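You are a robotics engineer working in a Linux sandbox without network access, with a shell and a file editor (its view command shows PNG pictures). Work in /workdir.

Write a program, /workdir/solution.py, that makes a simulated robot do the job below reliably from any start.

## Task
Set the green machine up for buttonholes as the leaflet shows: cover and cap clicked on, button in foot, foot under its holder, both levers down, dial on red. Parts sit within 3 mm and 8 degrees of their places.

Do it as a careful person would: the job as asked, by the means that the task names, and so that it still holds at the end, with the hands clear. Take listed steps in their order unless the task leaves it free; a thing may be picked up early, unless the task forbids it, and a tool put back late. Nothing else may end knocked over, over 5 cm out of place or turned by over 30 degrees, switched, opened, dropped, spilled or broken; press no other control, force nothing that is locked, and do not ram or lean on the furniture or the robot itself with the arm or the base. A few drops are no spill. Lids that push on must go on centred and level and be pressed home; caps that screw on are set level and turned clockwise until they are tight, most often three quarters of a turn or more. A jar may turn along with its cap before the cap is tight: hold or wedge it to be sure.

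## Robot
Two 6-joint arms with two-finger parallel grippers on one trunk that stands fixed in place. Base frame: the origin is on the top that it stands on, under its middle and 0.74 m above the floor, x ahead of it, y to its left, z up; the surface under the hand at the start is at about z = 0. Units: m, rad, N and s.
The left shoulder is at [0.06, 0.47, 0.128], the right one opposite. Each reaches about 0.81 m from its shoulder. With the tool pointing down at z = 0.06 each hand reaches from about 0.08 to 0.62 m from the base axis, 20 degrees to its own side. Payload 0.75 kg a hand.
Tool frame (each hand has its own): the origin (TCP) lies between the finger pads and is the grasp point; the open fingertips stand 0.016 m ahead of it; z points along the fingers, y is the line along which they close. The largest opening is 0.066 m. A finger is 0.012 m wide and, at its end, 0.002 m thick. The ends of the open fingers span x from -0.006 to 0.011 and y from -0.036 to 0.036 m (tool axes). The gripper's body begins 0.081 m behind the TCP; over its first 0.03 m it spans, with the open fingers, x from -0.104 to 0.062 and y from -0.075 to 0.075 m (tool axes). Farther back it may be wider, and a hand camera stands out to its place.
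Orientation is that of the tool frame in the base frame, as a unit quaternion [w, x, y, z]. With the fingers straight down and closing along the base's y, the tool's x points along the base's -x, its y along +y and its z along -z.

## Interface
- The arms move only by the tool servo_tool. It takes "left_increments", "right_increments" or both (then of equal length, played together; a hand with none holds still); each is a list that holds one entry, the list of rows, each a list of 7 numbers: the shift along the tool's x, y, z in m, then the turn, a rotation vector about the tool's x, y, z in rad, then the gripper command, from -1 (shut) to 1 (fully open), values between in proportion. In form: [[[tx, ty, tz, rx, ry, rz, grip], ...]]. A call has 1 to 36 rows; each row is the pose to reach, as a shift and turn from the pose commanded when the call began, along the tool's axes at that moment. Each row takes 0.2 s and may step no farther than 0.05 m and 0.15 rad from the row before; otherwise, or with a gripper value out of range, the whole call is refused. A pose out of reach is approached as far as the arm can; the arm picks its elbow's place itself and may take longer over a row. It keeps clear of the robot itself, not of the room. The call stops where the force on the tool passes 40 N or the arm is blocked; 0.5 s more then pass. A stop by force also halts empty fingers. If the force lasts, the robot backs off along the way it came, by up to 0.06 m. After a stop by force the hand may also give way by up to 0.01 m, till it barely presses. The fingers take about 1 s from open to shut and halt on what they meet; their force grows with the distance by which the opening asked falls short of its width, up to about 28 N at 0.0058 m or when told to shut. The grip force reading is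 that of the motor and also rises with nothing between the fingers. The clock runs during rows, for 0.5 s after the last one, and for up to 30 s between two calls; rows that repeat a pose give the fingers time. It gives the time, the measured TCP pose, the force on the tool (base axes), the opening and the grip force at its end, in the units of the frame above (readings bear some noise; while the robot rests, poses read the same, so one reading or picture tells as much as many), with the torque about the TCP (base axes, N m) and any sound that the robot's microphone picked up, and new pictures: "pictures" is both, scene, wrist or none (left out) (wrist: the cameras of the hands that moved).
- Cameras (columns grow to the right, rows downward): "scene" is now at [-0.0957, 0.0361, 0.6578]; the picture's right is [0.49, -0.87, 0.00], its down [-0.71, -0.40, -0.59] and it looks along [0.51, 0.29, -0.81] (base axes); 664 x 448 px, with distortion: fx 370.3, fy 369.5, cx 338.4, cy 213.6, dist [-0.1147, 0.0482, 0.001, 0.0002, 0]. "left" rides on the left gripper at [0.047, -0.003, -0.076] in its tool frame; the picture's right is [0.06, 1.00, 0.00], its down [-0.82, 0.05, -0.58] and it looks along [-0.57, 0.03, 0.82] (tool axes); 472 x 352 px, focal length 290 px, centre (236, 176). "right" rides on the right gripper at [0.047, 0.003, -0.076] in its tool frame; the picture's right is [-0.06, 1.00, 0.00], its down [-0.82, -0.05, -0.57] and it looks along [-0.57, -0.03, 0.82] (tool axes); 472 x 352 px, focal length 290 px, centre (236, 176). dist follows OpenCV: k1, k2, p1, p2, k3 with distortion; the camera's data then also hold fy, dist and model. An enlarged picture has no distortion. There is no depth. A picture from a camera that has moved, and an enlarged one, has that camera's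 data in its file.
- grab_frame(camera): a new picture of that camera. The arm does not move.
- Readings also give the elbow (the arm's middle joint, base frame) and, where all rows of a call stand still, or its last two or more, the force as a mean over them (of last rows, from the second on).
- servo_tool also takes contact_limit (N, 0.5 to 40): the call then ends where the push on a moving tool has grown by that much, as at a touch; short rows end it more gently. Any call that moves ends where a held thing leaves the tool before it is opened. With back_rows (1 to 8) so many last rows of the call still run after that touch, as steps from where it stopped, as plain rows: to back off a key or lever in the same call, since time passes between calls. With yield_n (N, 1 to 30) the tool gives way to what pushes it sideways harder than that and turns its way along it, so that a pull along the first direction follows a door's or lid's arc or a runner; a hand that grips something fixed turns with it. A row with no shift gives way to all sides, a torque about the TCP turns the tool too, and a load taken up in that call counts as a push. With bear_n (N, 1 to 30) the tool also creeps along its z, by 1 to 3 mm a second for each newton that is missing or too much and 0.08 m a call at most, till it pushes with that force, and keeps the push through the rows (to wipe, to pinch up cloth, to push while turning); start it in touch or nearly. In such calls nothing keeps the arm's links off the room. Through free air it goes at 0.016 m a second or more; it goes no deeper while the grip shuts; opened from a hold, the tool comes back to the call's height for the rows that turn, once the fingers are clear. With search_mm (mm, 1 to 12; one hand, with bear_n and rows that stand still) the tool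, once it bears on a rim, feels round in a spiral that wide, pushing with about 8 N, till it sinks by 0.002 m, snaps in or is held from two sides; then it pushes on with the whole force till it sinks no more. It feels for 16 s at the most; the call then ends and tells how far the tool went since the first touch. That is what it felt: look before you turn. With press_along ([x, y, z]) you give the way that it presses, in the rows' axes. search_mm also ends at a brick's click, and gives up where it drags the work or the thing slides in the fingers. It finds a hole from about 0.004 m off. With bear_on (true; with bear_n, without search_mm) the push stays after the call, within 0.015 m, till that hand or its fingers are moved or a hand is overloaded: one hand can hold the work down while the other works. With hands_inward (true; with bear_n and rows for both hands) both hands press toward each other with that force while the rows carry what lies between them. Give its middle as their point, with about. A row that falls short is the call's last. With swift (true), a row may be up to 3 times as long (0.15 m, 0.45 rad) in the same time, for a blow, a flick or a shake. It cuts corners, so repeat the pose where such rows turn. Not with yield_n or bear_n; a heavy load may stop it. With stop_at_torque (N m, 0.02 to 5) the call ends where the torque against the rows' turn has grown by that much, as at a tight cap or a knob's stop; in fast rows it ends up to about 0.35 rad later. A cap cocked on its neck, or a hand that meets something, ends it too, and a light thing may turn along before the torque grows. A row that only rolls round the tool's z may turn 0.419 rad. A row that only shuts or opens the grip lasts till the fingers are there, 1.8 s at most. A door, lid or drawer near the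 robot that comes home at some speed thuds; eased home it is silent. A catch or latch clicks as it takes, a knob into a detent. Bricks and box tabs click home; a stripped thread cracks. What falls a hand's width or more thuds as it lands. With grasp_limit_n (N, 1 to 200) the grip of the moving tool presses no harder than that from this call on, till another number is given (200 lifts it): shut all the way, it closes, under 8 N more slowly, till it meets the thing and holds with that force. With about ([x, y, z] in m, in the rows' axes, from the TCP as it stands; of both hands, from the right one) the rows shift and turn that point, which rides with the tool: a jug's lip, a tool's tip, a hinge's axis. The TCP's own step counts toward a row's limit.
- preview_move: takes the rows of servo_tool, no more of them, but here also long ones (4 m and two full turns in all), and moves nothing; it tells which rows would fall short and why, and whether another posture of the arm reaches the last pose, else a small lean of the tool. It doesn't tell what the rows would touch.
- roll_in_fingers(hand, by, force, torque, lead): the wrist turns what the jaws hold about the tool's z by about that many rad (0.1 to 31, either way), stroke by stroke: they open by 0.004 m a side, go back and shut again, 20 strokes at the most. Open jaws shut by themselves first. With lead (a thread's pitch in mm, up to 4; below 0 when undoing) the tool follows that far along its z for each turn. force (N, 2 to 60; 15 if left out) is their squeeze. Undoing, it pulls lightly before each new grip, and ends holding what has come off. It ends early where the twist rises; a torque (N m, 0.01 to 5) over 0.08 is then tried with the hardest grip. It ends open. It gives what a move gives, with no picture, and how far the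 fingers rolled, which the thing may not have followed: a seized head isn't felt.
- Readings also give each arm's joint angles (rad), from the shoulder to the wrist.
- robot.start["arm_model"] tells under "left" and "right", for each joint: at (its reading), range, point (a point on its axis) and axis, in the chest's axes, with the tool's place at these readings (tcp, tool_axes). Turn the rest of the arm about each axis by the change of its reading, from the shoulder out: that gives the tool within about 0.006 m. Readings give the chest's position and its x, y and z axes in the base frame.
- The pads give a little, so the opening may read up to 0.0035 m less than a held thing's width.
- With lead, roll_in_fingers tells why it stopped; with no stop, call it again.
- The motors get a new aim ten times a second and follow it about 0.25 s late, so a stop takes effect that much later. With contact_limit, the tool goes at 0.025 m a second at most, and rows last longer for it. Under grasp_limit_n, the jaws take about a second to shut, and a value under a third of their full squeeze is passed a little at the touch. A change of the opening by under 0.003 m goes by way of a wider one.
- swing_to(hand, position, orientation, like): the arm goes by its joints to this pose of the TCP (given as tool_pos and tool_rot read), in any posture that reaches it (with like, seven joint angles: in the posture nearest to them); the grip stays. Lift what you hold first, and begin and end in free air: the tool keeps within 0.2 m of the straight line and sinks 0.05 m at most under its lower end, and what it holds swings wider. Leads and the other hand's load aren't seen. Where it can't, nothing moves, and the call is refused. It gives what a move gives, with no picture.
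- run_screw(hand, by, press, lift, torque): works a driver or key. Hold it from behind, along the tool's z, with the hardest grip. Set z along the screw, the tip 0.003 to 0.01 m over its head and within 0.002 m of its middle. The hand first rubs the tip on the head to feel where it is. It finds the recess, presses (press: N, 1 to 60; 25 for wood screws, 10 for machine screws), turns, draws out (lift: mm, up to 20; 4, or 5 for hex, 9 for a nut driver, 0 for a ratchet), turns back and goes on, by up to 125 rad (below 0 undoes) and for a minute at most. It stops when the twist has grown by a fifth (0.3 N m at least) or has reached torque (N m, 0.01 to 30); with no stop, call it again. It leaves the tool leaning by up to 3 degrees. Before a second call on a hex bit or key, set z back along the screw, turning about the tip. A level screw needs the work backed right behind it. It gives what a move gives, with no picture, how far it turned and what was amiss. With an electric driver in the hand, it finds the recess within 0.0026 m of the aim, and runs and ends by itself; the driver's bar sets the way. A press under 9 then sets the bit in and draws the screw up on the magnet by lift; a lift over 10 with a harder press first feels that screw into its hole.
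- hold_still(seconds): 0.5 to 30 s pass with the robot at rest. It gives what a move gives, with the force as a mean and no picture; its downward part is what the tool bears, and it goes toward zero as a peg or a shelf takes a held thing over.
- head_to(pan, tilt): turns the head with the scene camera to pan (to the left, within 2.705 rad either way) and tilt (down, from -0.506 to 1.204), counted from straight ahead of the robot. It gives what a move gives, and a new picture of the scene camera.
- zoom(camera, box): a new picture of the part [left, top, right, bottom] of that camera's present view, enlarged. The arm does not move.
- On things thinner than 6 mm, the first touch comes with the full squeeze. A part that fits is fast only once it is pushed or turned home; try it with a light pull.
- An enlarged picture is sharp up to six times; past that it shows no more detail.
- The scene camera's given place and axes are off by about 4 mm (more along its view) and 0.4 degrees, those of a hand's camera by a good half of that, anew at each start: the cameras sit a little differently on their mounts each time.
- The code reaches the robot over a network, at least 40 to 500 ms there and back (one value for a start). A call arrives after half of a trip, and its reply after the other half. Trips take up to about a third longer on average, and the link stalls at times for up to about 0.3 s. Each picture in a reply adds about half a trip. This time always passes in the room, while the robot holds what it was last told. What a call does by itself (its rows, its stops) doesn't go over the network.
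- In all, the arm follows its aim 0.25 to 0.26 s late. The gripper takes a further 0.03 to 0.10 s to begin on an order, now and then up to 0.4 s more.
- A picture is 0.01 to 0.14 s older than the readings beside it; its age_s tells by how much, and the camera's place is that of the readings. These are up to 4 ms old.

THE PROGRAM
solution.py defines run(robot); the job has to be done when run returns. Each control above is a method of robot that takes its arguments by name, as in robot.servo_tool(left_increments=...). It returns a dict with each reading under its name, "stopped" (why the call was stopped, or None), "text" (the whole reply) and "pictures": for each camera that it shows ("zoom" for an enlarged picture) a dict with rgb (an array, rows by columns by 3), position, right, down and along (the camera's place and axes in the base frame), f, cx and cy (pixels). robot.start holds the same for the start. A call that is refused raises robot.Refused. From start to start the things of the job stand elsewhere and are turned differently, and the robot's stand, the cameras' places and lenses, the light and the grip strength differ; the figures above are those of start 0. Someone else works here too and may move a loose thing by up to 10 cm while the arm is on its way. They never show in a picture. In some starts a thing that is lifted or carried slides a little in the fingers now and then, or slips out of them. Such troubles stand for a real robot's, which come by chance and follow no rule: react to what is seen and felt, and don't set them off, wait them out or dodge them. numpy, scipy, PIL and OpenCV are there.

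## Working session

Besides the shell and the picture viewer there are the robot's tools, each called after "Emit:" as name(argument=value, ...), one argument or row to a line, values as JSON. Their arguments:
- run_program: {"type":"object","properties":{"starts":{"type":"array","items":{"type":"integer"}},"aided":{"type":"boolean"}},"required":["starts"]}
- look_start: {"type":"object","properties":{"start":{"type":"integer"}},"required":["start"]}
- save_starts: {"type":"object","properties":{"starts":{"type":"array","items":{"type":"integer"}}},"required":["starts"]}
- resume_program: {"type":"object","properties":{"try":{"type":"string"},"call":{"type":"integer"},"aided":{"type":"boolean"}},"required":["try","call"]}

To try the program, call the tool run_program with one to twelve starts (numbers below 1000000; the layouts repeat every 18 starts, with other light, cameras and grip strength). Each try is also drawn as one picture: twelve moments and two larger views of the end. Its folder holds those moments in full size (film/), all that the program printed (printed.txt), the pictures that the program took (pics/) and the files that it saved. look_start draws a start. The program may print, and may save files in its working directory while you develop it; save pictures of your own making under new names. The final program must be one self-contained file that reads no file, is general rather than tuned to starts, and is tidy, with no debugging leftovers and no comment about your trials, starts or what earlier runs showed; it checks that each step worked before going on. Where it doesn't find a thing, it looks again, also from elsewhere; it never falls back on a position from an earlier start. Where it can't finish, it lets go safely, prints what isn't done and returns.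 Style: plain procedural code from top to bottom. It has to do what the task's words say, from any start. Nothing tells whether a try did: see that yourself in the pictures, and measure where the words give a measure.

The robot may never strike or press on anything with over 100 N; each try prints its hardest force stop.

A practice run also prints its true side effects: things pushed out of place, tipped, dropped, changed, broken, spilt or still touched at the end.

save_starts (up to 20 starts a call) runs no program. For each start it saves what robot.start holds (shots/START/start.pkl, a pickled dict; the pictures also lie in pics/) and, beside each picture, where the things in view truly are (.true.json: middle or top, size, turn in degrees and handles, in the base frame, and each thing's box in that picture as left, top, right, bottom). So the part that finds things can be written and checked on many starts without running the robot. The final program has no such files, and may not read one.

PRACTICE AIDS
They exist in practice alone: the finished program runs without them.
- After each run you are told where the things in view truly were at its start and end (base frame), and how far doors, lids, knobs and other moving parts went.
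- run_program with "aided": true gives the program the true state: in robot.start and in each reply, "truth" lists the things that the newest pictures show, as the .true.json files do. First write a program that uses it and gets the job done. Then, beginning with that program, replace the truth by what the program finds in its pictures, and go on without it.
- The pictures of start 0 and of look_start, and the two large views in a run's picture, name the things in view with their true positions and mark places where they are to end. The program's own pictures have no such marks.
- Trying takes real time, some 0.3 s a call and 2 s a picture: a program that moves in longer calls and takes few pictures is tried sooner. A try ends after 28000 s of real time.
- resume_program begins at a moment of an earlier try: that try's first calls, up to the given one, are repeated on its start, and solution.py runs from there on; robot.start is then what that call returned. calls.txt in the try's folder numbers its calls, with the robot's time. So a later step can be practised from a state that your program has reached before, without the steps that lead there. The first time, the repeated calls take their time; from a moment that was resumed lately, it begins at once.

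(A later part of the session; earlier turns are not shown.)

```bash
cd /workdir; cat src/l_controls.py src/m_run.py src/d_parts.py src/e_machine.py
```

```text
# ---------------------------------------------------------------- the levers and the dial

settings = {}


def set_control(name, share):
    settings[name] = share
    things[name] = things['machine'] @ control_pose(name, share)


def control_share(view, name):
    """How well a control shows in a view, and how far it has gone as a share of its way."""
    view = {**view, 'screens': [(shape, T) for shape, T in view['screens'] if shape is not SHAPES[name]]}
    best = (0.0, None)
    for share in np.linspace(0, 1, 21):
        T = things['machine'] @ control_pose(name, share)
        way = things['machine'] @ control_pose(name, share + 0.025) @ inv(T)
        free = np.column_stack([np.r_[way[:3, 3], turn_of(way)], freedoms(T[:3, 3], 0.0007 if name == 'trip' else 0.0015, 0)])
        _, met, x, _ = refine([view], SHAPES[name], T, free, None, (4, 3, 2))
        best = max(best, (met, share + 0.025 * x[0]), key=lambda find: find[0])
    return best


def read_control(hand, name):
    """Looks how far a control has gone; None if it does not show. Then the hand may be farther off than was thought."""
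    view, arm = hand_view(hand), arms[hand]
    before = dict(arm)
    machine_met = sight(hand, view, 'machine')
    met, share = control_share(view, name)
    if met < 0.5:
        after = dict(arm)
        arm.update(before, doubt=before['doubt'] + np.diag((0.5 * OFF_DOUBT) ** 2))
        aim_view(hand, view)
        if sight(hand, view, 'machine', least=machine_met + 0.05, starts=240) < machine_met + 0.05:
            arm.update(after)
            return None
        met, share = control_share(view, name)
    if met < 0.5:
        return None
    set_control(name, share)
    return share


def best_hold(name, holds, gap, way):
    """Of these hands and tool poses on a control, that with most room all along the control's way."""
    def room(hand, hold):
        poses = [things['machine'] @ control_pose(name, share) @ hold for share in way]
        poses = [backed(poses[0], 0.04)] + poses + [backed(poses[-1], 0.04)]
        return min(leeway(hand, poses, gap, [name]), 0.001)

    hand, hold = max(holds, key=lambda choice: room(*choice))
    if room(hand, hold) < -0.004:
        raise Trouble('no room to work the ' + name)
    return hand, hold


def work(name, holds, gap, goal, over):
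    """The fingers go to a control, lead it to a share of its way and somewhat over, as the joints give, and draw back.
    Gives the share at which the camera then sees it."""
    hand, hold = best_hold(name, holds, gap, np.linspace(settings[name], goal, 5))
    arms[hand]['grip'] = 2 * gap / WIDEST - 1
    go(hand, backed(things[name] @ hold, 0.04))
    if (read_control(hand, name) or 0) > 0.96 and name == 'dial':
        return settings[name]
    if name == 'trip':
        set_control(name, 0)
    settle(hand, backed(things[name] @ hold, 0.018), 0.001)
    glide(hand, things[name] @ hold, 0.025, learn=False)
    if name == 'dial':
        set_gap(hand, 0)
    path = [solve(hand, things['machine'] @ control_pose(name, share) @ hold, 0) for share in np.linspace(settings[name], goal + over, 24)]
    follow(hand, [q for q in path if q is not None], learn=False)
    if name == 'dial':
        set_gap(hand, gap)
    before = settings[name]
    set_control(name, goal)
    glide(hand, things[name] @ hold, 0.025, learn=False)
    glide(hand, backed(things[name] @ hold, 0.04))
    seen = read_control(hand, name)
    if seen is None:
        set_control(name, before)
    return seen


def facing(roll, heading=0, pitch=0):
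    """Tool axes that point at the machine's front, the camera on top and then rolled clockwise by roll (degrees)."""
    return (pose(turn=Z * heading * DEG) @ pose(turn=Y * pitch * DEG) @ pose(turn=X * roll * DEG))[:3, :3] @ tool_axes(np.pi, -np.pi / 2)


def lifter_holds(height, gap):
    """Hands and tool poses with a fingertip at this height on the lifter's end and the other one below it."""
    return [(hand, pose(np.array([2, -40, height]) * MM, facing(90 * side - 8, heading, 3)) @ pose(Y * side * gap / 2 - TIP))
            for side in (-1, 1) for hand, heading in (('right', 0), ('right', -5), ('right', 4), ('left', -12))]


def lower_lifter():
    """The lifter stalls part of the way down if the holder misses the foot's pin; it is then raised and the foot laid anew."""
    for over in (0.18, 0.22, 0.22, 0.26):
        since = len(sounds)
        seen = work('lifter', lifter_holds(10.2, 0.024), 0.024, 1, over)
        if (seen or 0) > 0.96 or 'click' in sounds[since:] and (seen is None or seen > 0.8):
            set_control('lifter', 1)
            return
        if 0.55 < (seen or 0) < 0.85:
            for under in (0.15, 0.25, 0.3):
                if settings['lifter'] > 0.08:
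                    work('lifter', lifter_holds(-4.5, 0), 0, 0, -under)
            if settings['lifter'] <= 0.15:
                shift_foot()
    raise Trouble('the lifter did not reach its end')


def lower_trip():
    holds = [('left', tip_pose((78, 36, 139.5), heading, lean)) for lean in (-45, -38, -55) for heading in (100, 110, 90, 125)]
    holds += [('left', tip_pose((78, 36, 139.5), heading, lean)) for lean in (30, 20) for heading in (-80, -65, -90)]
    if not any((work('trip', holds, 0, 1, over) or 0) > 0.9 for over in (0.25, 0.37, 0.49)):
        raise Trouble('the trip lever did not reach its end')


def turn_dial():
    holds = [('right', pose((0.01, 0, 0), facing(roll)) @ pose(-TIP * Z)) for roll in (0, 180)]
    if not any((work('dial', holds, 0.024, 1, over) or 0) > 0.96 for over in (0.02, 0.05, 0.08)):
        raise Trouble('the dial did not reach its end')


# ---------------------------------------------------------------- the job

STEPS = ['basket', 'bobbin', 'cover', 'cam', 'spindle', 'felt', 'reel', 'cap', 'foot', 'lifter', 'button', 'trip', 'dial']
CONTROLS = {'lifter': lower_lifter, 'trip': lower_trip, 'dial': turn_dial}


def empty_hands():
    for hand, arm in arms.items():
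        if arm['load']:
            feel(hand, hand_view(hand), arm['width'] < arm['pick']['width'])
            put_down(hand, [])


def do_step(name, attempt):
    """One attempt at a step. After a trouble the hands are emptied first and may come nearer to the arms' bases;
    after a second one they also take their bearings anew."""
    since = len(sounds)
    for arm in arms.values():
        arm['nearer'] = 0.006 * min(attempt, 3)
    try:
        empty_hands()
        if attempt == 2:
            for hand in ('right', 'left'):
                get_bearings(hand)
        if name in CONTROLS:
            CONTROLS[name]()
        else:
            survey()
            install(name)
        done.append(name)
    except Trouble as trouble:
        print('%s: %s' % (name, trouble))
    if name == 'foot' and 'pop' in sounds[since:]:
        print('the cover has come loose')
        done[:] = [step for step in done if step not in ('cover', 'foot')]
    if name == 'button' and 'click' in sounds[since:] and 'lifter' in done:
        print('the lifter may have come up')
        done.remove('lifter')


def do_steps():
    attempts = dict.fromkeys(STEPS, 0)
    while name := next((name for name in STEPS if name not in done), None):
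        if attempts[name] == 7:
            raise Trouble('the step with the %s kept failing' % name)
        do_step(name, attempts[name])
        attempts[name] += 1


def withdraw():
    """Leaves nothing in the fingers and both hands clear."""
    for hand, arm in arms.items():
        try:
            if arm['load']:
                put_down(hand, [])
        except (Trouble, robot.Refused) as trouble:
            print(trouble)
        try:
            if not arm['load']:
                park(hand)
        except (Trouble, robot.Refused) as trouble:
            print(trouble)


def run(given):
    start_up(given)
    try:
        find_parts(find_fixtures(), PARTS)
        for hand in ('right', 'left'):
            get_bearings(hand)
        things['stands'] = pose(np.r_[(arms['left']['off'] + arms['right']['off'])[6:] / 2, 0])
        do_steps()
    except (Trouble, robot.Refused) as trouble:
        print('Stopped: %s. Not done: %s.' % (trouble, ', '.join(name for name in STEPS if name not in done)))
    withdraw()


# ---------------------------------------------------------------- the loose things
# Each has its origin under its middle and is turned as it sits on the machine, whose front faces -x.

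def opposite(tone):
    return tuple(-c for c in tone)


def around(count, distance, height, first=0):
    return [(distance * np.cos(a), distance * np.sin(a), height) for a in first * DEG + np.arange(count) * 2 * np.pi / count]


def foot_edges():
    edges = [rectangle((-65.3, -10.5, 9), (-49.1, 10.5, 9), ANY, 1.5, 1.2),
             circle((49.5, 0, 6.8), 10.4, span=(-48, 48)), circle((49.5, 0, 6.8), 10.4, span=(132, 228)),
             rectangle((-4, 10.5, 9), (0, 15, 9), step=1.5), rectangle((14, 10.5, 9), (18, 15, 9), step=1.5),
             line((-34.7, -2.5, 5), (-34.7, 2.5, 5), X, Z, LIGHT), line((-33.3, -2.5, 5), (-33.3, 2.5, 5), -X, Z, LIGHT)]
    for x, half, z, inside, face in ((65.5, 10, 6.8, -X, Z), (33.6, 10, 6.8, X, Z), (65.5, 10, 0, -X, X), (-65.3, 10, 0, X, -X),
                                     (13.7, 7, 2.9, X, Z), (-24.3, 7, 1.1, -X, Z), (-43.4, 7, 1.1, X, Z)):
        edges.append(line((x, -half, z), (x, half, z), inside, face))
    for side in (Y, -Y):
        for x0, x1, y, z, inside, face in ((-63, 64, 10.5, 0, -side, side), (-46, 31, 10.5, 4.45, -side, Z),
                                           (-46, 31, 7.5, 4.45, side, Z), (-22, 13, 7.5, 0, side, -side),
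                                           (34, 42, 10.5, 6.8, -side, Z), (57, 65, 10.5, 6.8, -side, Z)):
            edges.append(line((x0, y * side[1], z), (x1, y * side[1], z), inside, face, step=3.5))
    return edges


SHAPES = {
    'basket': model([circle((0, 0, 14), 17.25), circle((0, 0, 14), 12.2), circle((0, 0, 12.6), 10.7),
                     circle((0, 0, 0.5), 17.5, DARK, 'out'), limbs((0, 0), 1, 13, 17.5, DARK),
                     circle((0, -20.2, 5.3), 1.9, LIGHT), rectangle((-3.5, -22.8, 5.3), (3.5, -15, 5.3), step=1)],
                    [box((-3.5, 3.5), (-22.8, -17), (0, 5.3))], [drum(17.5, 0, 14)]),
    'bobbin': model([circle((0, 0, 12), 10), circle((0, 0, 12), 3.15, DARK), circle((0, 0, 0), 10, ANY, 'out'),
                     limbs((0, 0), 1.5, 10.5, 9.4, RED, 1.5)] + [circle(c, 1.95, RED, n=8) for c in around(6, 6.73, 12, 30)],
                    drums=[drum(10, 0, 12)]),
    'cover': model([rectangle((-21.7, -32.6, 2.5), (21.7, 32.6, 2.5), ANY, 1),
                    rectangle((-19.1, -13.1, 11), (-13.4, 13.1, 11), ANY, 1, 1.5),
                    line((-19.1, -13, 2.5), (-19.1, 13, 2.5), X, -X), line((-13.4, -13, 2.5), (-13.4, 13, 2.5), -X, X)],
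                   [box((-19.1, -13.4), (-13.1, 13.1), (0, 11)), box((-21.7, 21.7), (-32.6, 32.6), (1.3, 2.5))]),
    'cam': model([circle((0, 0, 15), 17.7), circle((0, 0, 15), 5.4, DARK, span=(-125, 125)), circle((0, 0, 5), 17.7, ANY, 'out'),
                  line((-3.3, -3.5, 15), (-3.3, 3.5, 15), X, Z, DARK, 1),
                  rectangle((-13.55, -7.95, 15), (-7.6, 7.95, 15), LABEL, 0.3, 1.5),
                  rectangle((-11.3, -5.65, 15), (-9.9, 5.65, 15), opposite(LABEL), 0.1, 2)]
                 + [circle((0, 0, 5), radius, YELLOW, span=(a + middle - 7, a + middle + 7), n=3)
                    for a in range(0, 360, 40) for radius, middle in ((24, 0), (21.6, 20))],
                 drums=[drum(17.7, 0, 15), drum(24, 0, 5)]),
    'spindle': model([circle((0, 0, 20.6), 13), circle((0, 0, 12.5), 13, ANY, 'out'), limbs((0, 0), 13, 20, 13, ANY, 1.5),
                      limbs((0, 0), 24, 88, 2.7), circle((0, 0, 90), 1.8), limbs((0, 0), 1, 11, 3.8, ANY, 1.5)],
                     drums=[drum(13, 12.5, 20.6), drum(2.7, 20, 90), drum(3.8, 0, 13)]),
    'felt': model([circle((0, 0, 4), 14), circle((0, 0, 4), 3.5), circle((0, 0, 0), 14, ANY, 'out')],
                  drums=[drum(14, 0, 4)]),
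    'reel': model([circle((0, 0, 54), 14.95), circle((0, 0, 54), 12.8, RED), circle((0, 0, 54), 5.4, opposite(RED)),
                   circle((0, 0, 52.9), 3.45, DARK), limbs((0, 0), 4, 50, 14.6, RED), circle((0, 0, 0), 15, ANY, 'out'),
                   circle((0, 0, 2.2), 14.6, ANY, 'out')], drums=[drum(15, 0, 54)]),
    'cap': model([circle((0, 0, 2.8), 14.1), circle((0, 0, 0), 14.1, ANY, 'out'), circle((0, 0, 15), 7.5),
                  circle((0, 0, 15), 3, DARK), limbs((0, 0), 4, 14, 8.1, ANY, 1.5)],
                 drums=[drum(8.1, 0, 15), drum(14.1, 0, 2.8)]),
    'foot': model(foot_edges(), [box((-65.5, -49), (-10.5, 10.5), (0, 9)), box((-49, 34), (7.5, 10.5), (0, 4.5)),
                                 box((-49, 34), (-10.5, -7.5), (0, 4.5)), box((33.6, 39), (-10.5, 10.5), (0, 6.8)),
                                 box((60, 65.5), (-10.5, 10.5), (0, 6.8)), box((13.7, 65.5), (-10.5, 10.5), (0, 2.9)),
                                 box((-4, 0), (10.5, 15), (0, 9)), box((14, 18), (10.5, 15), (0, 9))]),
    'button': model([circle((0, 0, 3), 9.95, BLUE), circle((0, 0, 5), 8)]
                    + [circle(c, 0.9, DARK, n=6) for c in around(4, 3.1, 4, 45)], drums=[drum(10, 0, 4.5)]),
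    'rest': model([rectangle((-22, -90, 5.6), (22, 90, 5.6), ANY, 2, 6), rectangle((-14.5, 47.5, 20), (14.5, 76, 20), ANY, 1, 2),
                   circle((0, 62, 20), 4.3, DARK)]
                  + [line((22 * side, -88, 0), (22 * side, 88, 0), Z, X * side, DARK, 6) for side in (1, -1)]
                  + [line((-20, 90 * side, 0), (20, 90 * side, 0), Z, Y * side, DARK, 4) for side in (1, -1)],
                  [box((-22, 22), (-90, 90), (0, 5.6)), box((-14.5, 14.5), (47.5, 76), (0, 20)),
                   box((-16.2, 16.2), (-4.5, 4.5), (0, 14)), box((-16.2, 16.2), (-66.8, -57.8), (0, 14))]),
}


# ---------------------------------------------------------------- the machine
# Its origin is on the table under the middle of the well.

BED, FLOOR, TOP = 72.4, 55.5, 236.5
DIAL_AXIS, LIFTER_AXIS = np.array([-30.7, -194.1, 156]) * MM, np.array([22, -45, 151]) * MM
DIAL_TURN, LIFTER_TURN, TRIP_TRAVEL = 120 * DEG, 55 * DEG, 36 * MM

SHAPES['machine'] = model(
    [rectangle((-21.7, -32.8, BED), (21.7, 32.8, BED)), rectangle((-19.7, -30.8, BED - 2.7), (19.7, 30.8, BED - 2.7), DARK),
     circle((0, 0, 59.85), 20, LIGHT, span=(-70, 250)), circle((0, 0, 59.85), 17.8, DARK, span=(-70, 250)),
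     circle((0, -27, 55.7), 1.9, LIGHT), rectangle((21.7, -33.1, BED), (65.2, 33.1, BED)),
     circle((57.1, -28.1, BED), 3), circle((57.1, 26, BED), 3),
     rectangle((12.7, -146.1, 182.2), (12.7, -46.1, 222.7), CREAM, 5, 4), rectangle((12.7, 1, 150.3), (12.7, 2.9, 226.7), DARK, 0.2, 4),
     rectangle((-11.3, -230.1, 104.1), (-11.3, -158.2, 204.7), CREAM, 6, 4), disc((7.2, -12.1, 196.4), 10),
     rectangle((-11.3, -224.3, 165.7), (-11.3, -218, 177.8), RED, 0.5, 1.5),
     circle((45.2, -96.1, TOP + 0.3), 24.86, CREAM), circle((45.2, -96.1, TOP + 10.2), 5, span=(-120, 120)),
     circle((47, -190, TOP), 7.8), circle((47, -190, TOP), 4, DARK)]
    + [rectangle((26.1, y - 1, BED), (48, y + 1, BED), DARK) for y in (6.1, 2.05, -2.1, -6.15)],
    [box((-29, -21.7), (-243, 62), (0, BED)), box((21.7, 98), (-243, 62), (0, BED)),
     box((-29, 98), (32.8, 62), (0, BED)), box((-29, 98), (-243, -32.8), (0, BED)), box((-29, 98), (-40, 40), (0, FLOOR)),
     box((12.7, 82), (-236, 21), (172, TOP)), box((12.7, 82), (-45, 21), (142, TOP)), box((7.2, 13), (-21, -3), (187, 206)),
     box((-11.3, 82), (-236, -152), (BED, 220)), box((12, 82), (-262, -236), (150, 226)),
     box((29, 37), (-11, 4), (114, 142)), box((34, 45), (-2.5, 2.5), (83.5, 90)), box((43, 58), (-4, 15), (88, 108)),
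     box((24, 46), (62, 80), (0, 6))],
    [drum(5, TOP, TOP + 10.2, (45.2, -96.1)), drum(0.8, 92, 114, (32.5, 0)), drum(3.5, 108, 142, (48.5, 2))])

SHAPES['dial'] = model([rectangle((0, -1.25, 6), (0, 1.25, 18.2), RED, 0.2, 1), rectangle((0, -3.7, -18.2), (0, 3.7, 18.2), ANY, 1, 3)],
                       [box((0, 14), (-5, 5), (-20, 20)), box((14, 19), (-19, 19), (-19, 19))])
SHAPES['lifter'] = model([line((-6.35, a, za), (-6.35, b, zb), inside, -X) for a, za, b, zb, inside in (
    (-3, 5.7, -29, 5.7, -Z), (-3, -3.6, -29, -3.6, Z), (-29, 5.7, -52.5, 9.8, -Z), (-29, -3.6, -54.5, 0.5, Z), (-54.5, 1.5, -53.5, 9, Y))],
    [box((-6.5, 7), (-30, 0), (-3.6, 5.7)), box((-6.5, 7), (-54.5, -30), (-2, 8.5))])
SHAPES['trip'] = model([rectangle((71.1, 14, 134.5), (85.3, 45.2, 134.5), ANY, 1.5), line((71.1, 16, 126.5), (71.1, 43, 126.5), Z, -X, RED),
                        line((73, 45.2, 126.5), (83, 45.2, 126.5), Z, Y, RED)],
                       [box((71, 85.3), (14, 45.2), (126.5, 134.5)), box((78, 83), (11, 16), (114, 127))])
SHAPES['leaflet'] = model([rectangle((0, -210, 2), (0, 210, 306), ANY, 3, 8, ANY)], [box((0, 20), (-210, 210), (0, 306))])
LEAFLET_SLANT = pose((-0.097, 0, 0), Y * 30 * DEG)


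def control_pose(name, share):
    """A control's pose on the machine, that share of the way from its start to its end."""
    return {'dial': pose(DIAL_AXIS, X * DIAL_TURN * (share - 0.5)), 'lifter': pose(LIFTER_AXIS, X * LIFTER_TURN * share),
            'trip': pose(-Z * TRIP_TRAVEL * share)}[name]
```

```bash
cd /workdir; cat src/a_geom.py src/b_edges.py src/c_kin.py
```

```text
"""Sets the green sewing machine up for buttonholes, in the order of its leaflet.

Every thing is known by a small model of its edges. Fitting these models to the pictures tells
where the things are, where the hand truly is and how a part lies in the fingers.
Shapes are given in mm, all else in m and rad; poses are 4 x 4 matrices.
"""
import re

import cv2
import numpy as np
from scipy.spatial.transform import Rotation

MM = 0.001
DEG = np.pi / 180
X, Y, Z = np.eye(3)


# ---------------------------------------------------------------- poses

def unit(v):
    v = np.asarray(v, float)
    return v / np.maximum(np.linalg.norm(v, axis=-1, keepdims=True), 1e-12)


def pose(place=(0, 0, 0), turn=(0, 0, 0)):
    """The pose with this place and this turn (a matrix or a rotation vector)."""
    turn = np.asarray(turn, float)
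    T = np.eye(4)
    T[:3, :3] = turn if turn.ndim == 2 else cv2.Rodrigues(turn)[0]
    T[:3, 3] = place
    return T


def inv(T):
    return pose(-T[:3, :3].T @ T[:3, 3], T[:3, :3].T)


def apply(T, points):
    return np.asarray(points, float) @ T[:3, :3].T + T[:3, 3]


def turn_of(T):
    return Rotation.from_matrix(T[:3, :3]).as_rotvec()


def yaw_of(T):
    return np.arctan2(T[1, 0] - T[0, 1], T[0, 0] + T[1, 1])


def wrap(angle):
    return (angle + np.pi) % (2 * np.pi) - np.pi


def shifted(T, by):
    return pose(by) @ T


def turned(T, by, about):
    return pose(about, by) @ pose(-np.asarray(about)) @ T


def tool_axes(heading, lean=0.0):
    """Fingers down, the hand's camera facing heading, the fingertips leant that way by lean."""
    return (pose(turn=Z * heading) @ pose(turn=-Y * lean))[:3, :3] @ np.diag([-1.0, 1.0, -1.0])


# ---------------------------------------------------------------- edge models
# A row of a model: point, tangent, direction to the inside, outward normal of the face that has
# to be seen (or 0), the change of colour from outside to inside (or 0: any), radius of a limb.

ANY = (0, 0, 0)
DARK = (-0.58, -0.58, -0.58)
LIGHT = (0.58, 0.58, 0.58)
RED = (0.75, -0.55, -0.35)
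CREAM = (0.95, -0.1, 0.1)
BLUE = (-0.7, 0.0, 0.7)
YELLOW = (0.3, 0.1, -0.9)
LABEL = (-0.2, -0.8, 0.55)


def edge_rows(points, tangents, inside, face, tone, limb=0.0):
    n = len(points)
    columns = [np.asarray(points) * MM, unit(tangents), unit(inside), face, tone]
    return np.column_stack([np.broadcast_to(c, (n, 3)) for c in columns] + [np.full(n, limb * MM)])


def line(a, b, inside, face=Z, tone=ANY, step=2.5):
    a, b = np.array(a, float), np.array(b, float)
    n = max(2, int(np.linalg.norm(b - a) / step))
    return edge_rows(a + np.outer((np.arange(n) + 0.5) / n, b - a), b - a, inside, face, tone)


def circle(centre, radius, tone=ANY, face=Z, span=(0, 360), n=None):
    """A level circle; with face 'out' or 'in' it is seen only where its wall faces the camera."""
    n = n or int(np.clip(radius * 3.5, 14, 56) * (span[1] - span[0]) / 360 + 1)
    a = (span[0] + (np.arange(n) + 0.5) / n * (span[1] - span[0])) * DEG
    out = np.column_stack([np.cos(a), np.sin(a), 0 * a])
    if isinstance(face, str):
        face = out if face == 'out' else -out
    return edge_rows(np.asarray(centre) + radius * out, np.cross(Z, out), -out, face, tone)


def rectangle(low, high, tone=ANY, corner=0.5, step=2.5, face=None):
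    """The sides of a rectangle that is level or faces the robot, less its corners."""
    low, high = np.array(low, float), np.array(high, float)
    flat = int(np.argmin(high - low))
    face = (Z if flat == 2 else -X) if face is None else face
    rows = []
    for along in {0, 1, 2} - {flat}:
        across = 3 - flat - along
        for at, sign in ((low, 1), (high, -1)):
            a, b = at.copy(), at.copy()
            a[along], b[along] = low[along] + corner, high[along] - corner
            rows.append(line(a, b, sign * np.eye(3)[across], face, tone, step))
    return np.vstack(rows)


def limbs(centre, low, high, radius, tone=ANY, step=2.5):
    """The two outlines of an upright cylinder."""
    n = max(2, int((high - low) / step))
    points = [(*centre, z) for z in low + (np.arange(n) + 0.5) / n * (high - low)]
    return np.vstack([edge_rows(points, Z, X, ANY, tone, side * radius) for side in (1, -1)])


def moved(edges, T):
    edges = edges.copy()
    edges[:, 0:3] = apply(T, edges[:, 0:3])
    for k in (3, 6, 9):
        edges[:, k:k + 3] = edges[:, k:k + 3] @ T[:3, :3].T
    return edges


def disc(centre, radius, tone=ANY, span=(0, 360)):
    """A circle that faces the robot; its angles count from the top."""
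    return moved(circle((0, 0, 0), radius, tone, span=span), pose(np.array(centre) * MM, -Y * np.pi / 2))


def box(x, y, z):
    return np.array([[x[0], y[0], z[0]], [x[1], y[1], z[1]]], float) * MM


def drum(radius, low, high, centre=(0, 0)):
    return np.array([*centre, radius, low, high], float) * MM


def model(edges, boxes=(), drums=()):
    """Edges, with the boxes and upright cylinders that make up the thing's bulk."""
    return {'edges': np.vstack(edges), 'boxes': list(boxes), 'drums': list(drums)}


def hidden(shape, points, eye):
    """Which points the shape hides from the eye, all in the shape's own frame."""
    ray = eye - points
    ray[np.abs(ray) < 1e-9] = 1e-9
    skin, least = 0.6 * MM, 1.5 * MM / np.linalg.norm(ray, axis=1)
    out = np.zeros(len(points), bool)
    for low, high in shape['boxes']:
        a, b = (low + skin - points) / ray, (high - skin - points) / ray
        out |= np.minimum(np.maximum(a, b).min(1), 1) - np.maximum(np.minimum(a, b).max(1), 0) > least
    for cx, cy, radius, low, high in shape['drums']:
        off = points[:, :2] - (cx, cy)
        square = (ray[:, :2] ** 2).sum(1)
        middle = -(off * ray[:, :2]).sum(1) / square
        half = np.sqrt(np.maximum(middle ** 2 - ((off ** 2).sum(1) - (radius - skin) ** 2) / square, 0))
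        a, b = (low + skin - points[:, 2]) / ray[:, 2], (high - skin - points[:, 2]) / ray[:, 2]
        enter = np.maximum(np.maximum(middle - half, np.minimum(a, b)), 0)
        out |= np.minimum(np.minimum(middle + half, np.maximum(a, b)), 1) - enter > least
    return out


# ---------------------------------------------------------------- fitting models to pictures
# A view holds a picture, its lens, the camera's pose and the things that may stand in the way.

WAYS, RIM = 24, 64


def make_view(picture, camera):
    rgb, f, centre = picture['rgb'], picture['f'], np.array([picture['cx'], picture['cy']]) - 0.5
    if picture.get('dist') is not None:
        lens, plain = (np.array([[f, 0, centre[0]], [0, fy, centre[1]], [0, 0, 1]]) for fy in (picture['fy'], f))
        rgb = cv2.undistort(rgb, lens, np.array(picture['dist'], float), None, plain)
    return {'rgb': rgb, 'log': np.log(rgb.astype(np.float32) + 24), 'camera': camera, 'f': f, 'centre': centre,
            'screens': [], 'mask': None, 'cache': {}}


def camera_of(picture):
    axes = np.column_stack([picture['right'], picture['down'], picture['along']])
    return pose(picture['position'], Rotation.from_matrix(axes).as_matrix())


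def project(view, points):
    d = apply(inv(view['camera']), points)
    return view['centre'] + view['f'] * d[..., :2] / np.maximum(d[..., 2:], 1e-3)


def on_level(view, pixels, height):
    """The points at this height that the pixels show."""
    flat = (np.asarray(pixels, float) - view['centre']) / view['f']
    ray = np.concatenate([flat, np.ones_like(flat[..., :1])], -1) @ view['camera'][:3, :3].T
    eye = view['camera'][:3, 3]
    return eye + ray * ((height - eye[2]) / np.minimum(ray[..., 2:], -1e-6))


def in_sight(view, pixels, margin=3):
    h, w = view['rgb'].shape[:2]
    ok = ((pixels > margin) & (pixels < (w - 1 - margin, h - 1 - margin))).all(1)
    if view['mask'] is not None:
        ok[ok] = view['mask'][pixels[ok, 1].astype(int), pixels[ok, 0].astype(int)] == 0
    return ok


def outline(view, shape, T, margin=3):
    """The edge points that the view should show: in space, in the picture, their normals, their tones."""
    e = shape['edges']
    eye = apply(inv(T), view['camera'][:3, 3])
    points, inside = e[:, 0:3].copy(), e[:, 6:9].copy()
    limb = e[:, 15] != 0
    side = unit(np.cross(e[limb, 3:6], eye - points[limb])) * e[limb, 15:]
    points[limb] += side
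    inside[limb] = -unit(side)
    facing, end_on = ((e[:, k:k + 3] * unit(eye - points)).sum(1) for k in (9, 3))
    ok = ((facing > 0.22) | ~e[:, 9:12].any(1)) & (np.abs(end_on) < 0.97) & ~hidden(shape, points, eye)
    world = apply(T, points)
    for other, place in view['screens']:
        if other is not shape:
            ok &= ~hidden(other, apply(inv(place), world), apply(inv(place), view['camera'][:3, 3]))
    pixels = project(view, world)
    along = unit(project(view, apply(T, points + 1e-4 * e[:, 3:6])) - pixels)
    normals = along[:, ::-1] * (1, -1)
    normals *= np.where(((project(view, apply(T, points + 1e-4 * inside)) - pixels) * normals).sum(1) < 0, -1, 1)[:, None]
    ok &= in_sight(view, pixels, margin) & (apply(inv(view['camera']), world)[:, 2] > 0.02)
    return world[ok], pixels[ok], normals[ok], e[ok, 12:15]


def slopes(view, shrink):
    """The picture's colour gradients, at a fraction of its size."""
    if shrink not in view['cache']:
        image = cv2.GaussianBlur(view['log'], (0, 0), 0.9 * shrink)[::shrink, ::shrink]
        view['cache'][shrink] = [cv2.Sobel(image, cv2.CV_32F, *d, scale=0.125) for d in ((1, 0), (0, 1))]
    return view['cache'][shrink]


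def strength(across, along, tone):
    """How much of an edge of that tone the gradients across and along it show."""
    any_tone = ~tone.any(-1)
    plain = np.sqrt((across ** 2).sum(-1))
    return (np.where(any_tone, 0.8 * plain, (across * tone).sum(-1))
            - 0.7 * np.sqrt((along ** 2).sum(-1)) * np.where(any_tone, 1.0, 0.6))


def response(view, shrink, way, tone):
    """Where the picture has an edge of that tone whose normal points that many steps round; with a blank rim."""
    key = (shrink, way if any(tone) else way % (WAYS // 2), tone)
    if key not in view['cache']:
        gx, gy = slopes(view, shrink)
        a, b = np.float32([np.cos(way * 2 * np.pi / WAYS), np.sin(way * 2 * np.pi / WAYS)])
        s = np.maximum(strength(gx * a + gy * b, gy * a - gx * b, np.float32(tone)), 0).astype(np.float32)
        if view['mask'] is not None:
            s[view['mask'][::shrink, ::shrink] > 0] = 0
        view['cache'][key] = np.pad((255 * s / (s + 0.035)).astype(np.uint8), RIM + 1)
    return view['cache'][key]


def shift_scores(view, shape, T, reach, shrink):
    """How well the outline matches when it is shifted by up to reach pixels."""
    _, pixels, normals, tones = outline(view, shape, T)
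    n = min(int(np.ceil(reach / shrink)), RIM)
    total = np.zeros((2 * n + 1, 2 * n + 1), np.uint16)
    if len(pixels) < 8:
        return total.astype(np.float32)
    chosen = np.linspace(0, len(pixels) - 1, min(len(pixels), 160)).astype(int)
    corners = np.round(pixels[chosen] / shrink).astype(int) + RIM + 1 - n
    ways = np.round(np.arctan2(normals[chosen, 1], normals[chosen, 0]) / (2 * np.pi) * WAYS).astype(int) % WAYS
    for (u, v), way, tone in zip(corners.tolist(), ways.tolist(), tones[chosen].tolist()):
        total += response(view, shrink, way, tuple(tone))[v:v + 2 * n + 1, u:u + 2 * n + 1]
    return total / np.float32(255 * len(chosen))


def nearest_edges(view, pixels, normals, tones, reach):
    """The way from each point along its normal to the best edge, and how clear that edge is."""
    steps = np.arange(-reach - 1, reach + 1.01, 0.5, dtype=np.float32)
    grid = (pixels[:, None] + steps[None, :, None] * normals[:, None]).astype(np.float32)
    gx, gy = (cv2.remap(g, grid[..., 0], grid[..., 1], cv2.INTER_CUBIC) for g in slopes(view, 1))
    a, b = normals[:, 0, None, None], normals[:, 1, None, None]
    s = strength(gx * a + gy * b, gy * a - gx * b, tones[:, None])
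    peak = (s[:, 1:-1] >= s[:, :-2]) & (s[:, 1:-1] >= s[:, 2:]) & (s[:, 1:-1] > 0)
    clear = np.where(peak, s[:, 1:-1] / (np.abs(s[:, 1:-1]) + 0.025), 0)
    best = np.argmax(clear * np.exp(-0.5 * (steps[1:-1] / reach) ** 2), 1)
    i = np.arange(len(best))
    before, at, after = s[i, best], s[i, best + 1], s[i, best + 2]
    way = steps[best + 1] + 0.25 * np.clip((after - before) / np.maximum(2 * at - before - after, 1e-6), -1, 1)
    return way, clear[i, best]


def freedoms(about, shift, turn, axes=np.eye(3)):
    """Ways in which a pose may be off: columns of shift and turn, one standard deviation each."""
    shift, turn = np.broadcast_to(shift, 3), np.broadcast_to(turn, 3)
    columns = [np.r_[a * s, 0, 0, 0] for a, s in zip(axes.T, shift) if s]
    columns += [np.r_[np.cross(about, a), a] * t for a, t in zip(axes.T, turn) if t]
    return np.array(columns).reshape(-1, 6).T


def pixel_motion(view, world, free):
    """How the pixels of these points move with each freedom."""
    moves = free[:3].T[None] + np.cross(free[3:].T[None], world[:, None])
    moves = moves @ view['camera'][:3, :3]
    d = apply(inv(view['camera']), world)[:, None]
    return view['f'] * (moves[..., :2] - moves[..., 2:] * d[..., :2] / d[..., 2:]) / d[..., 2:]


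def displaced(T, twist):
    """The pose after a small motion, which is carried out about the pose's own origin."""
    place = T[:3, 3]
    return shifted(turned(T, twist[3:], place), twist[:3] + np.cross(twist[3:], place))


def refine(views, shape, T, free, start=None, reaches=(6, 4, 3, 2, 2)):
    """Draws the model onto the edges near it. Gives its pose, the share of its edges that were met, how far
    it went along each freedom, and the covariance of that."""
    x = np.zeros(free.shape[1]) if start is None else start.copy()
    met, normal_matrix = 0.0, np.eye(len(x))
    for reach in reaches:
        rows, ways, clears = [], [], []
        for view in views:
            world, pixels, normals, tones = outline(view, shape, displaced(T, free @ x))
            if len(world):
                way, clear = nearest_edges(view, pixels, normals, tones, reach)
                rows.append((pixel_motion(view, world, free) * normals[:, None]).sum(-1))
                ways.append(way)
                clears.append(clear)
        if sum(map(len, ways)) < 10:
            return T, 0.0, 0 * x, np.eye(len(x))
        J, way, clear = np.vstack(rows), np.concatenate(ways), np.concatenate(clears)
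        step = np.zeros(len(x))
        for scale in (reach / 2, reach / 3, reach / 4, reach / 4):
            weight = clear ** 2 / (1 + ((way - J @ step) / scale) ** 2) ** 2 / max(1.0, reach / 2) ** 2
            normal_matrix = (J.T * weight) @ J + np.eye(len(x))
            step = np.linalg.solve(normal_matrix, (J.T * weight) @ way - x)
        x += step
        met = float(np.mean(np.minimum(clear / 0.45, 1) * np.exp(-0.5 * ((way - J @ step) / 0.9) ** 2)))
    return displaced(T, free @ x), met, x, np.linalg.inv(normal_matrix)


def fit(view, shape, T, free, reach, guesses=None, tries=3):
    """Seeks the model within reach pixels of its pose, or of several guesses at it, and refines the best finds.
    A guess is a pose and a start among the freedoms."""
    shrink = int(np.clip(round(reach / 14), 1, 4))
    finds = []
    for guess, start in guesses or [(T, np.zeros(free.shape[1]))]:
        scores = shift_scores(view, shape, displaced(guess, free @ start), reach, shrink)
        tops = (scores == cv2.dilate(scores, np.ones((5, 5)))) & (scores > 0.85 * scores.max())
        for v, u in np.argwhere(tops):
            finds.append((-scores[v, u], len(finds), guess, start, (np.array([u, v]) - len(scores) // 2) * shrink))
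    best = (T, 0.0, np.zeros(free.shape[1]), np.eye(free.shape[1]))
    for _, _, guess, start, shift in sorted(finds)[:tries]:
        middle = outline(view, shape, displaced(guess, free @ start))[0].mean(0, keepdims=True)
        motion = pixel_motion(view, middle, free)[0]
        start = start + motion @ np.linalg.solve(motion.T @ motion + 0.01 * np.eye(2), shift)
        found = refine([view], shape, guess, free, start, (3 + 2 * shrink, 3 + shrink, 4, 3, 3, 2, 2))
        best = max(best, found, key=lambda f: f[1])
    return best


def spread(view, shape, T, free, most):
    """Starts among the freedoms that cover the changes of the outline's form, which no shift makes up for."""
    world = outline(view, shape, T)[0]
    starts = [np.zeros(free.shape[1])]
    if len(world) >= 8:
        motion = pixel_motion(view, world, free)
        form = (motion - motion.mean(0)).transpose(0, 2, 1).reshape(-1, free.shape[1]) / np.sqrt(len(world))
        _, sizes, ways = np.linalg.svd(form, full_matrices=False)
        for size, way in zip(sizes[:4], ways):
            n = min(int(size * 0.8), 4)
            starts = [s + way * k * 5.6 / (2 * n + 1) for s in starts for k in range(-n, n + 1)]
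    return [(T, s) for s in sorted(starts, key=np.linalg.norm)[:most]]


# ---------------------------------------------------------------- the arms' geometry

UPPER_ARM, FOREARM, HAND, ELBOW_SET = 0.30585, 0.3, 0.1997, 0.1959
JOINT_LOW = np.array([-3.054, -1.815, 0.30, -3.054, -1.832, -3.054])
JOINT_HIGH = np.array([3.054, 1.221, 3.106, 3.054, 2.199, 3.054])
SHOULDER = {'left': np.array([0.06, 0.47, 0.128]), 'right': np.array([0.06, -0.47, 0.128])}
MIRROR = {'left': np.array([-1, 1, 1, -1, 1, -1]), 'right': np.ones(6)}
OTHER = {'left': 'right', 'right': 'left'}


def links(hand, q):
    """The frames of the six joints (each turns about its z or y) and, last, of the tool.
    Two more numbers after the angles shift the whole arm along x and y."""
    frames = [pose(SHOULDER[hand] + np.r_[q[6:], 0, 0, 0][:3], Z * q[0])]
    elbow = UPPER_ARM * np.array([np.sin(ELBOW_SET), 0, np.cos(ELBOW_SET)])
    for place, turn in ((0, Y * q[1]), (elbow, Y * q[2]), (0, Z * q[3]), (Z * FOREARM, Y * q[4]), (0, Z * q[5])):
        frames.append(frames[-1] @ pose(place, turn))
    return frames + [frames[-1] @ pose(Z * HAND)]


def joint_twists(hand, q):
    """How the tool moves with each joint: columns of shift (at the base's origin) and turn."""
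    frames = links(hand, q)[:6]
    axes = [frame[:3, k] for frame, k in zip(frames, (2, 1, 1, 2, 1, 2))]
    return np.array([np.r_[np.cross(frame[:3, 3], axis), axis] for frame, axis in zip(frames, axes)]).T


def joints_for(hand, T):
    """The joint angles for a tool pose, elbow up and wrist bent forward; None if it is too far."""
    wrist = T[:3, 3] - HAND * T[:3, 2] - SHOULDER[hand]
    out, far = np.hypot(wrist[0], wrist[1]), np.linalg.norm(wrist)
    cosine = (far ** 2 - UPPER_ARM ** 2 - FOREARM ** 2) / (2 * UPPER_ARM * FOREARM)
    if abs(cosine) > 1:
        return None
    bend = np.arccos(cosine)
    upper = np.arctan2(out, wrist[2]) - np.arctan2(FOREARM * np.sin(bend), UPPER_ARM + FOREARM * cosine)
    q = [np.arctan2(wrist[1], wrist[0]), upper - ELBOW_SET, bend + ELBOW_SET]
    R = (pose(turn=Z * q[0]) @ pose(turn=Y * (q[1] + q[2])))[:3, :3].T @ T[:3, :3]
    return np.array(q + [np.arctan2(R[1, 2], R[0, 2]), np.arccos(np.clip(R[2, 2], -1, 1)), np.arctan2(R[2, 1], -R[2, 0])])
```

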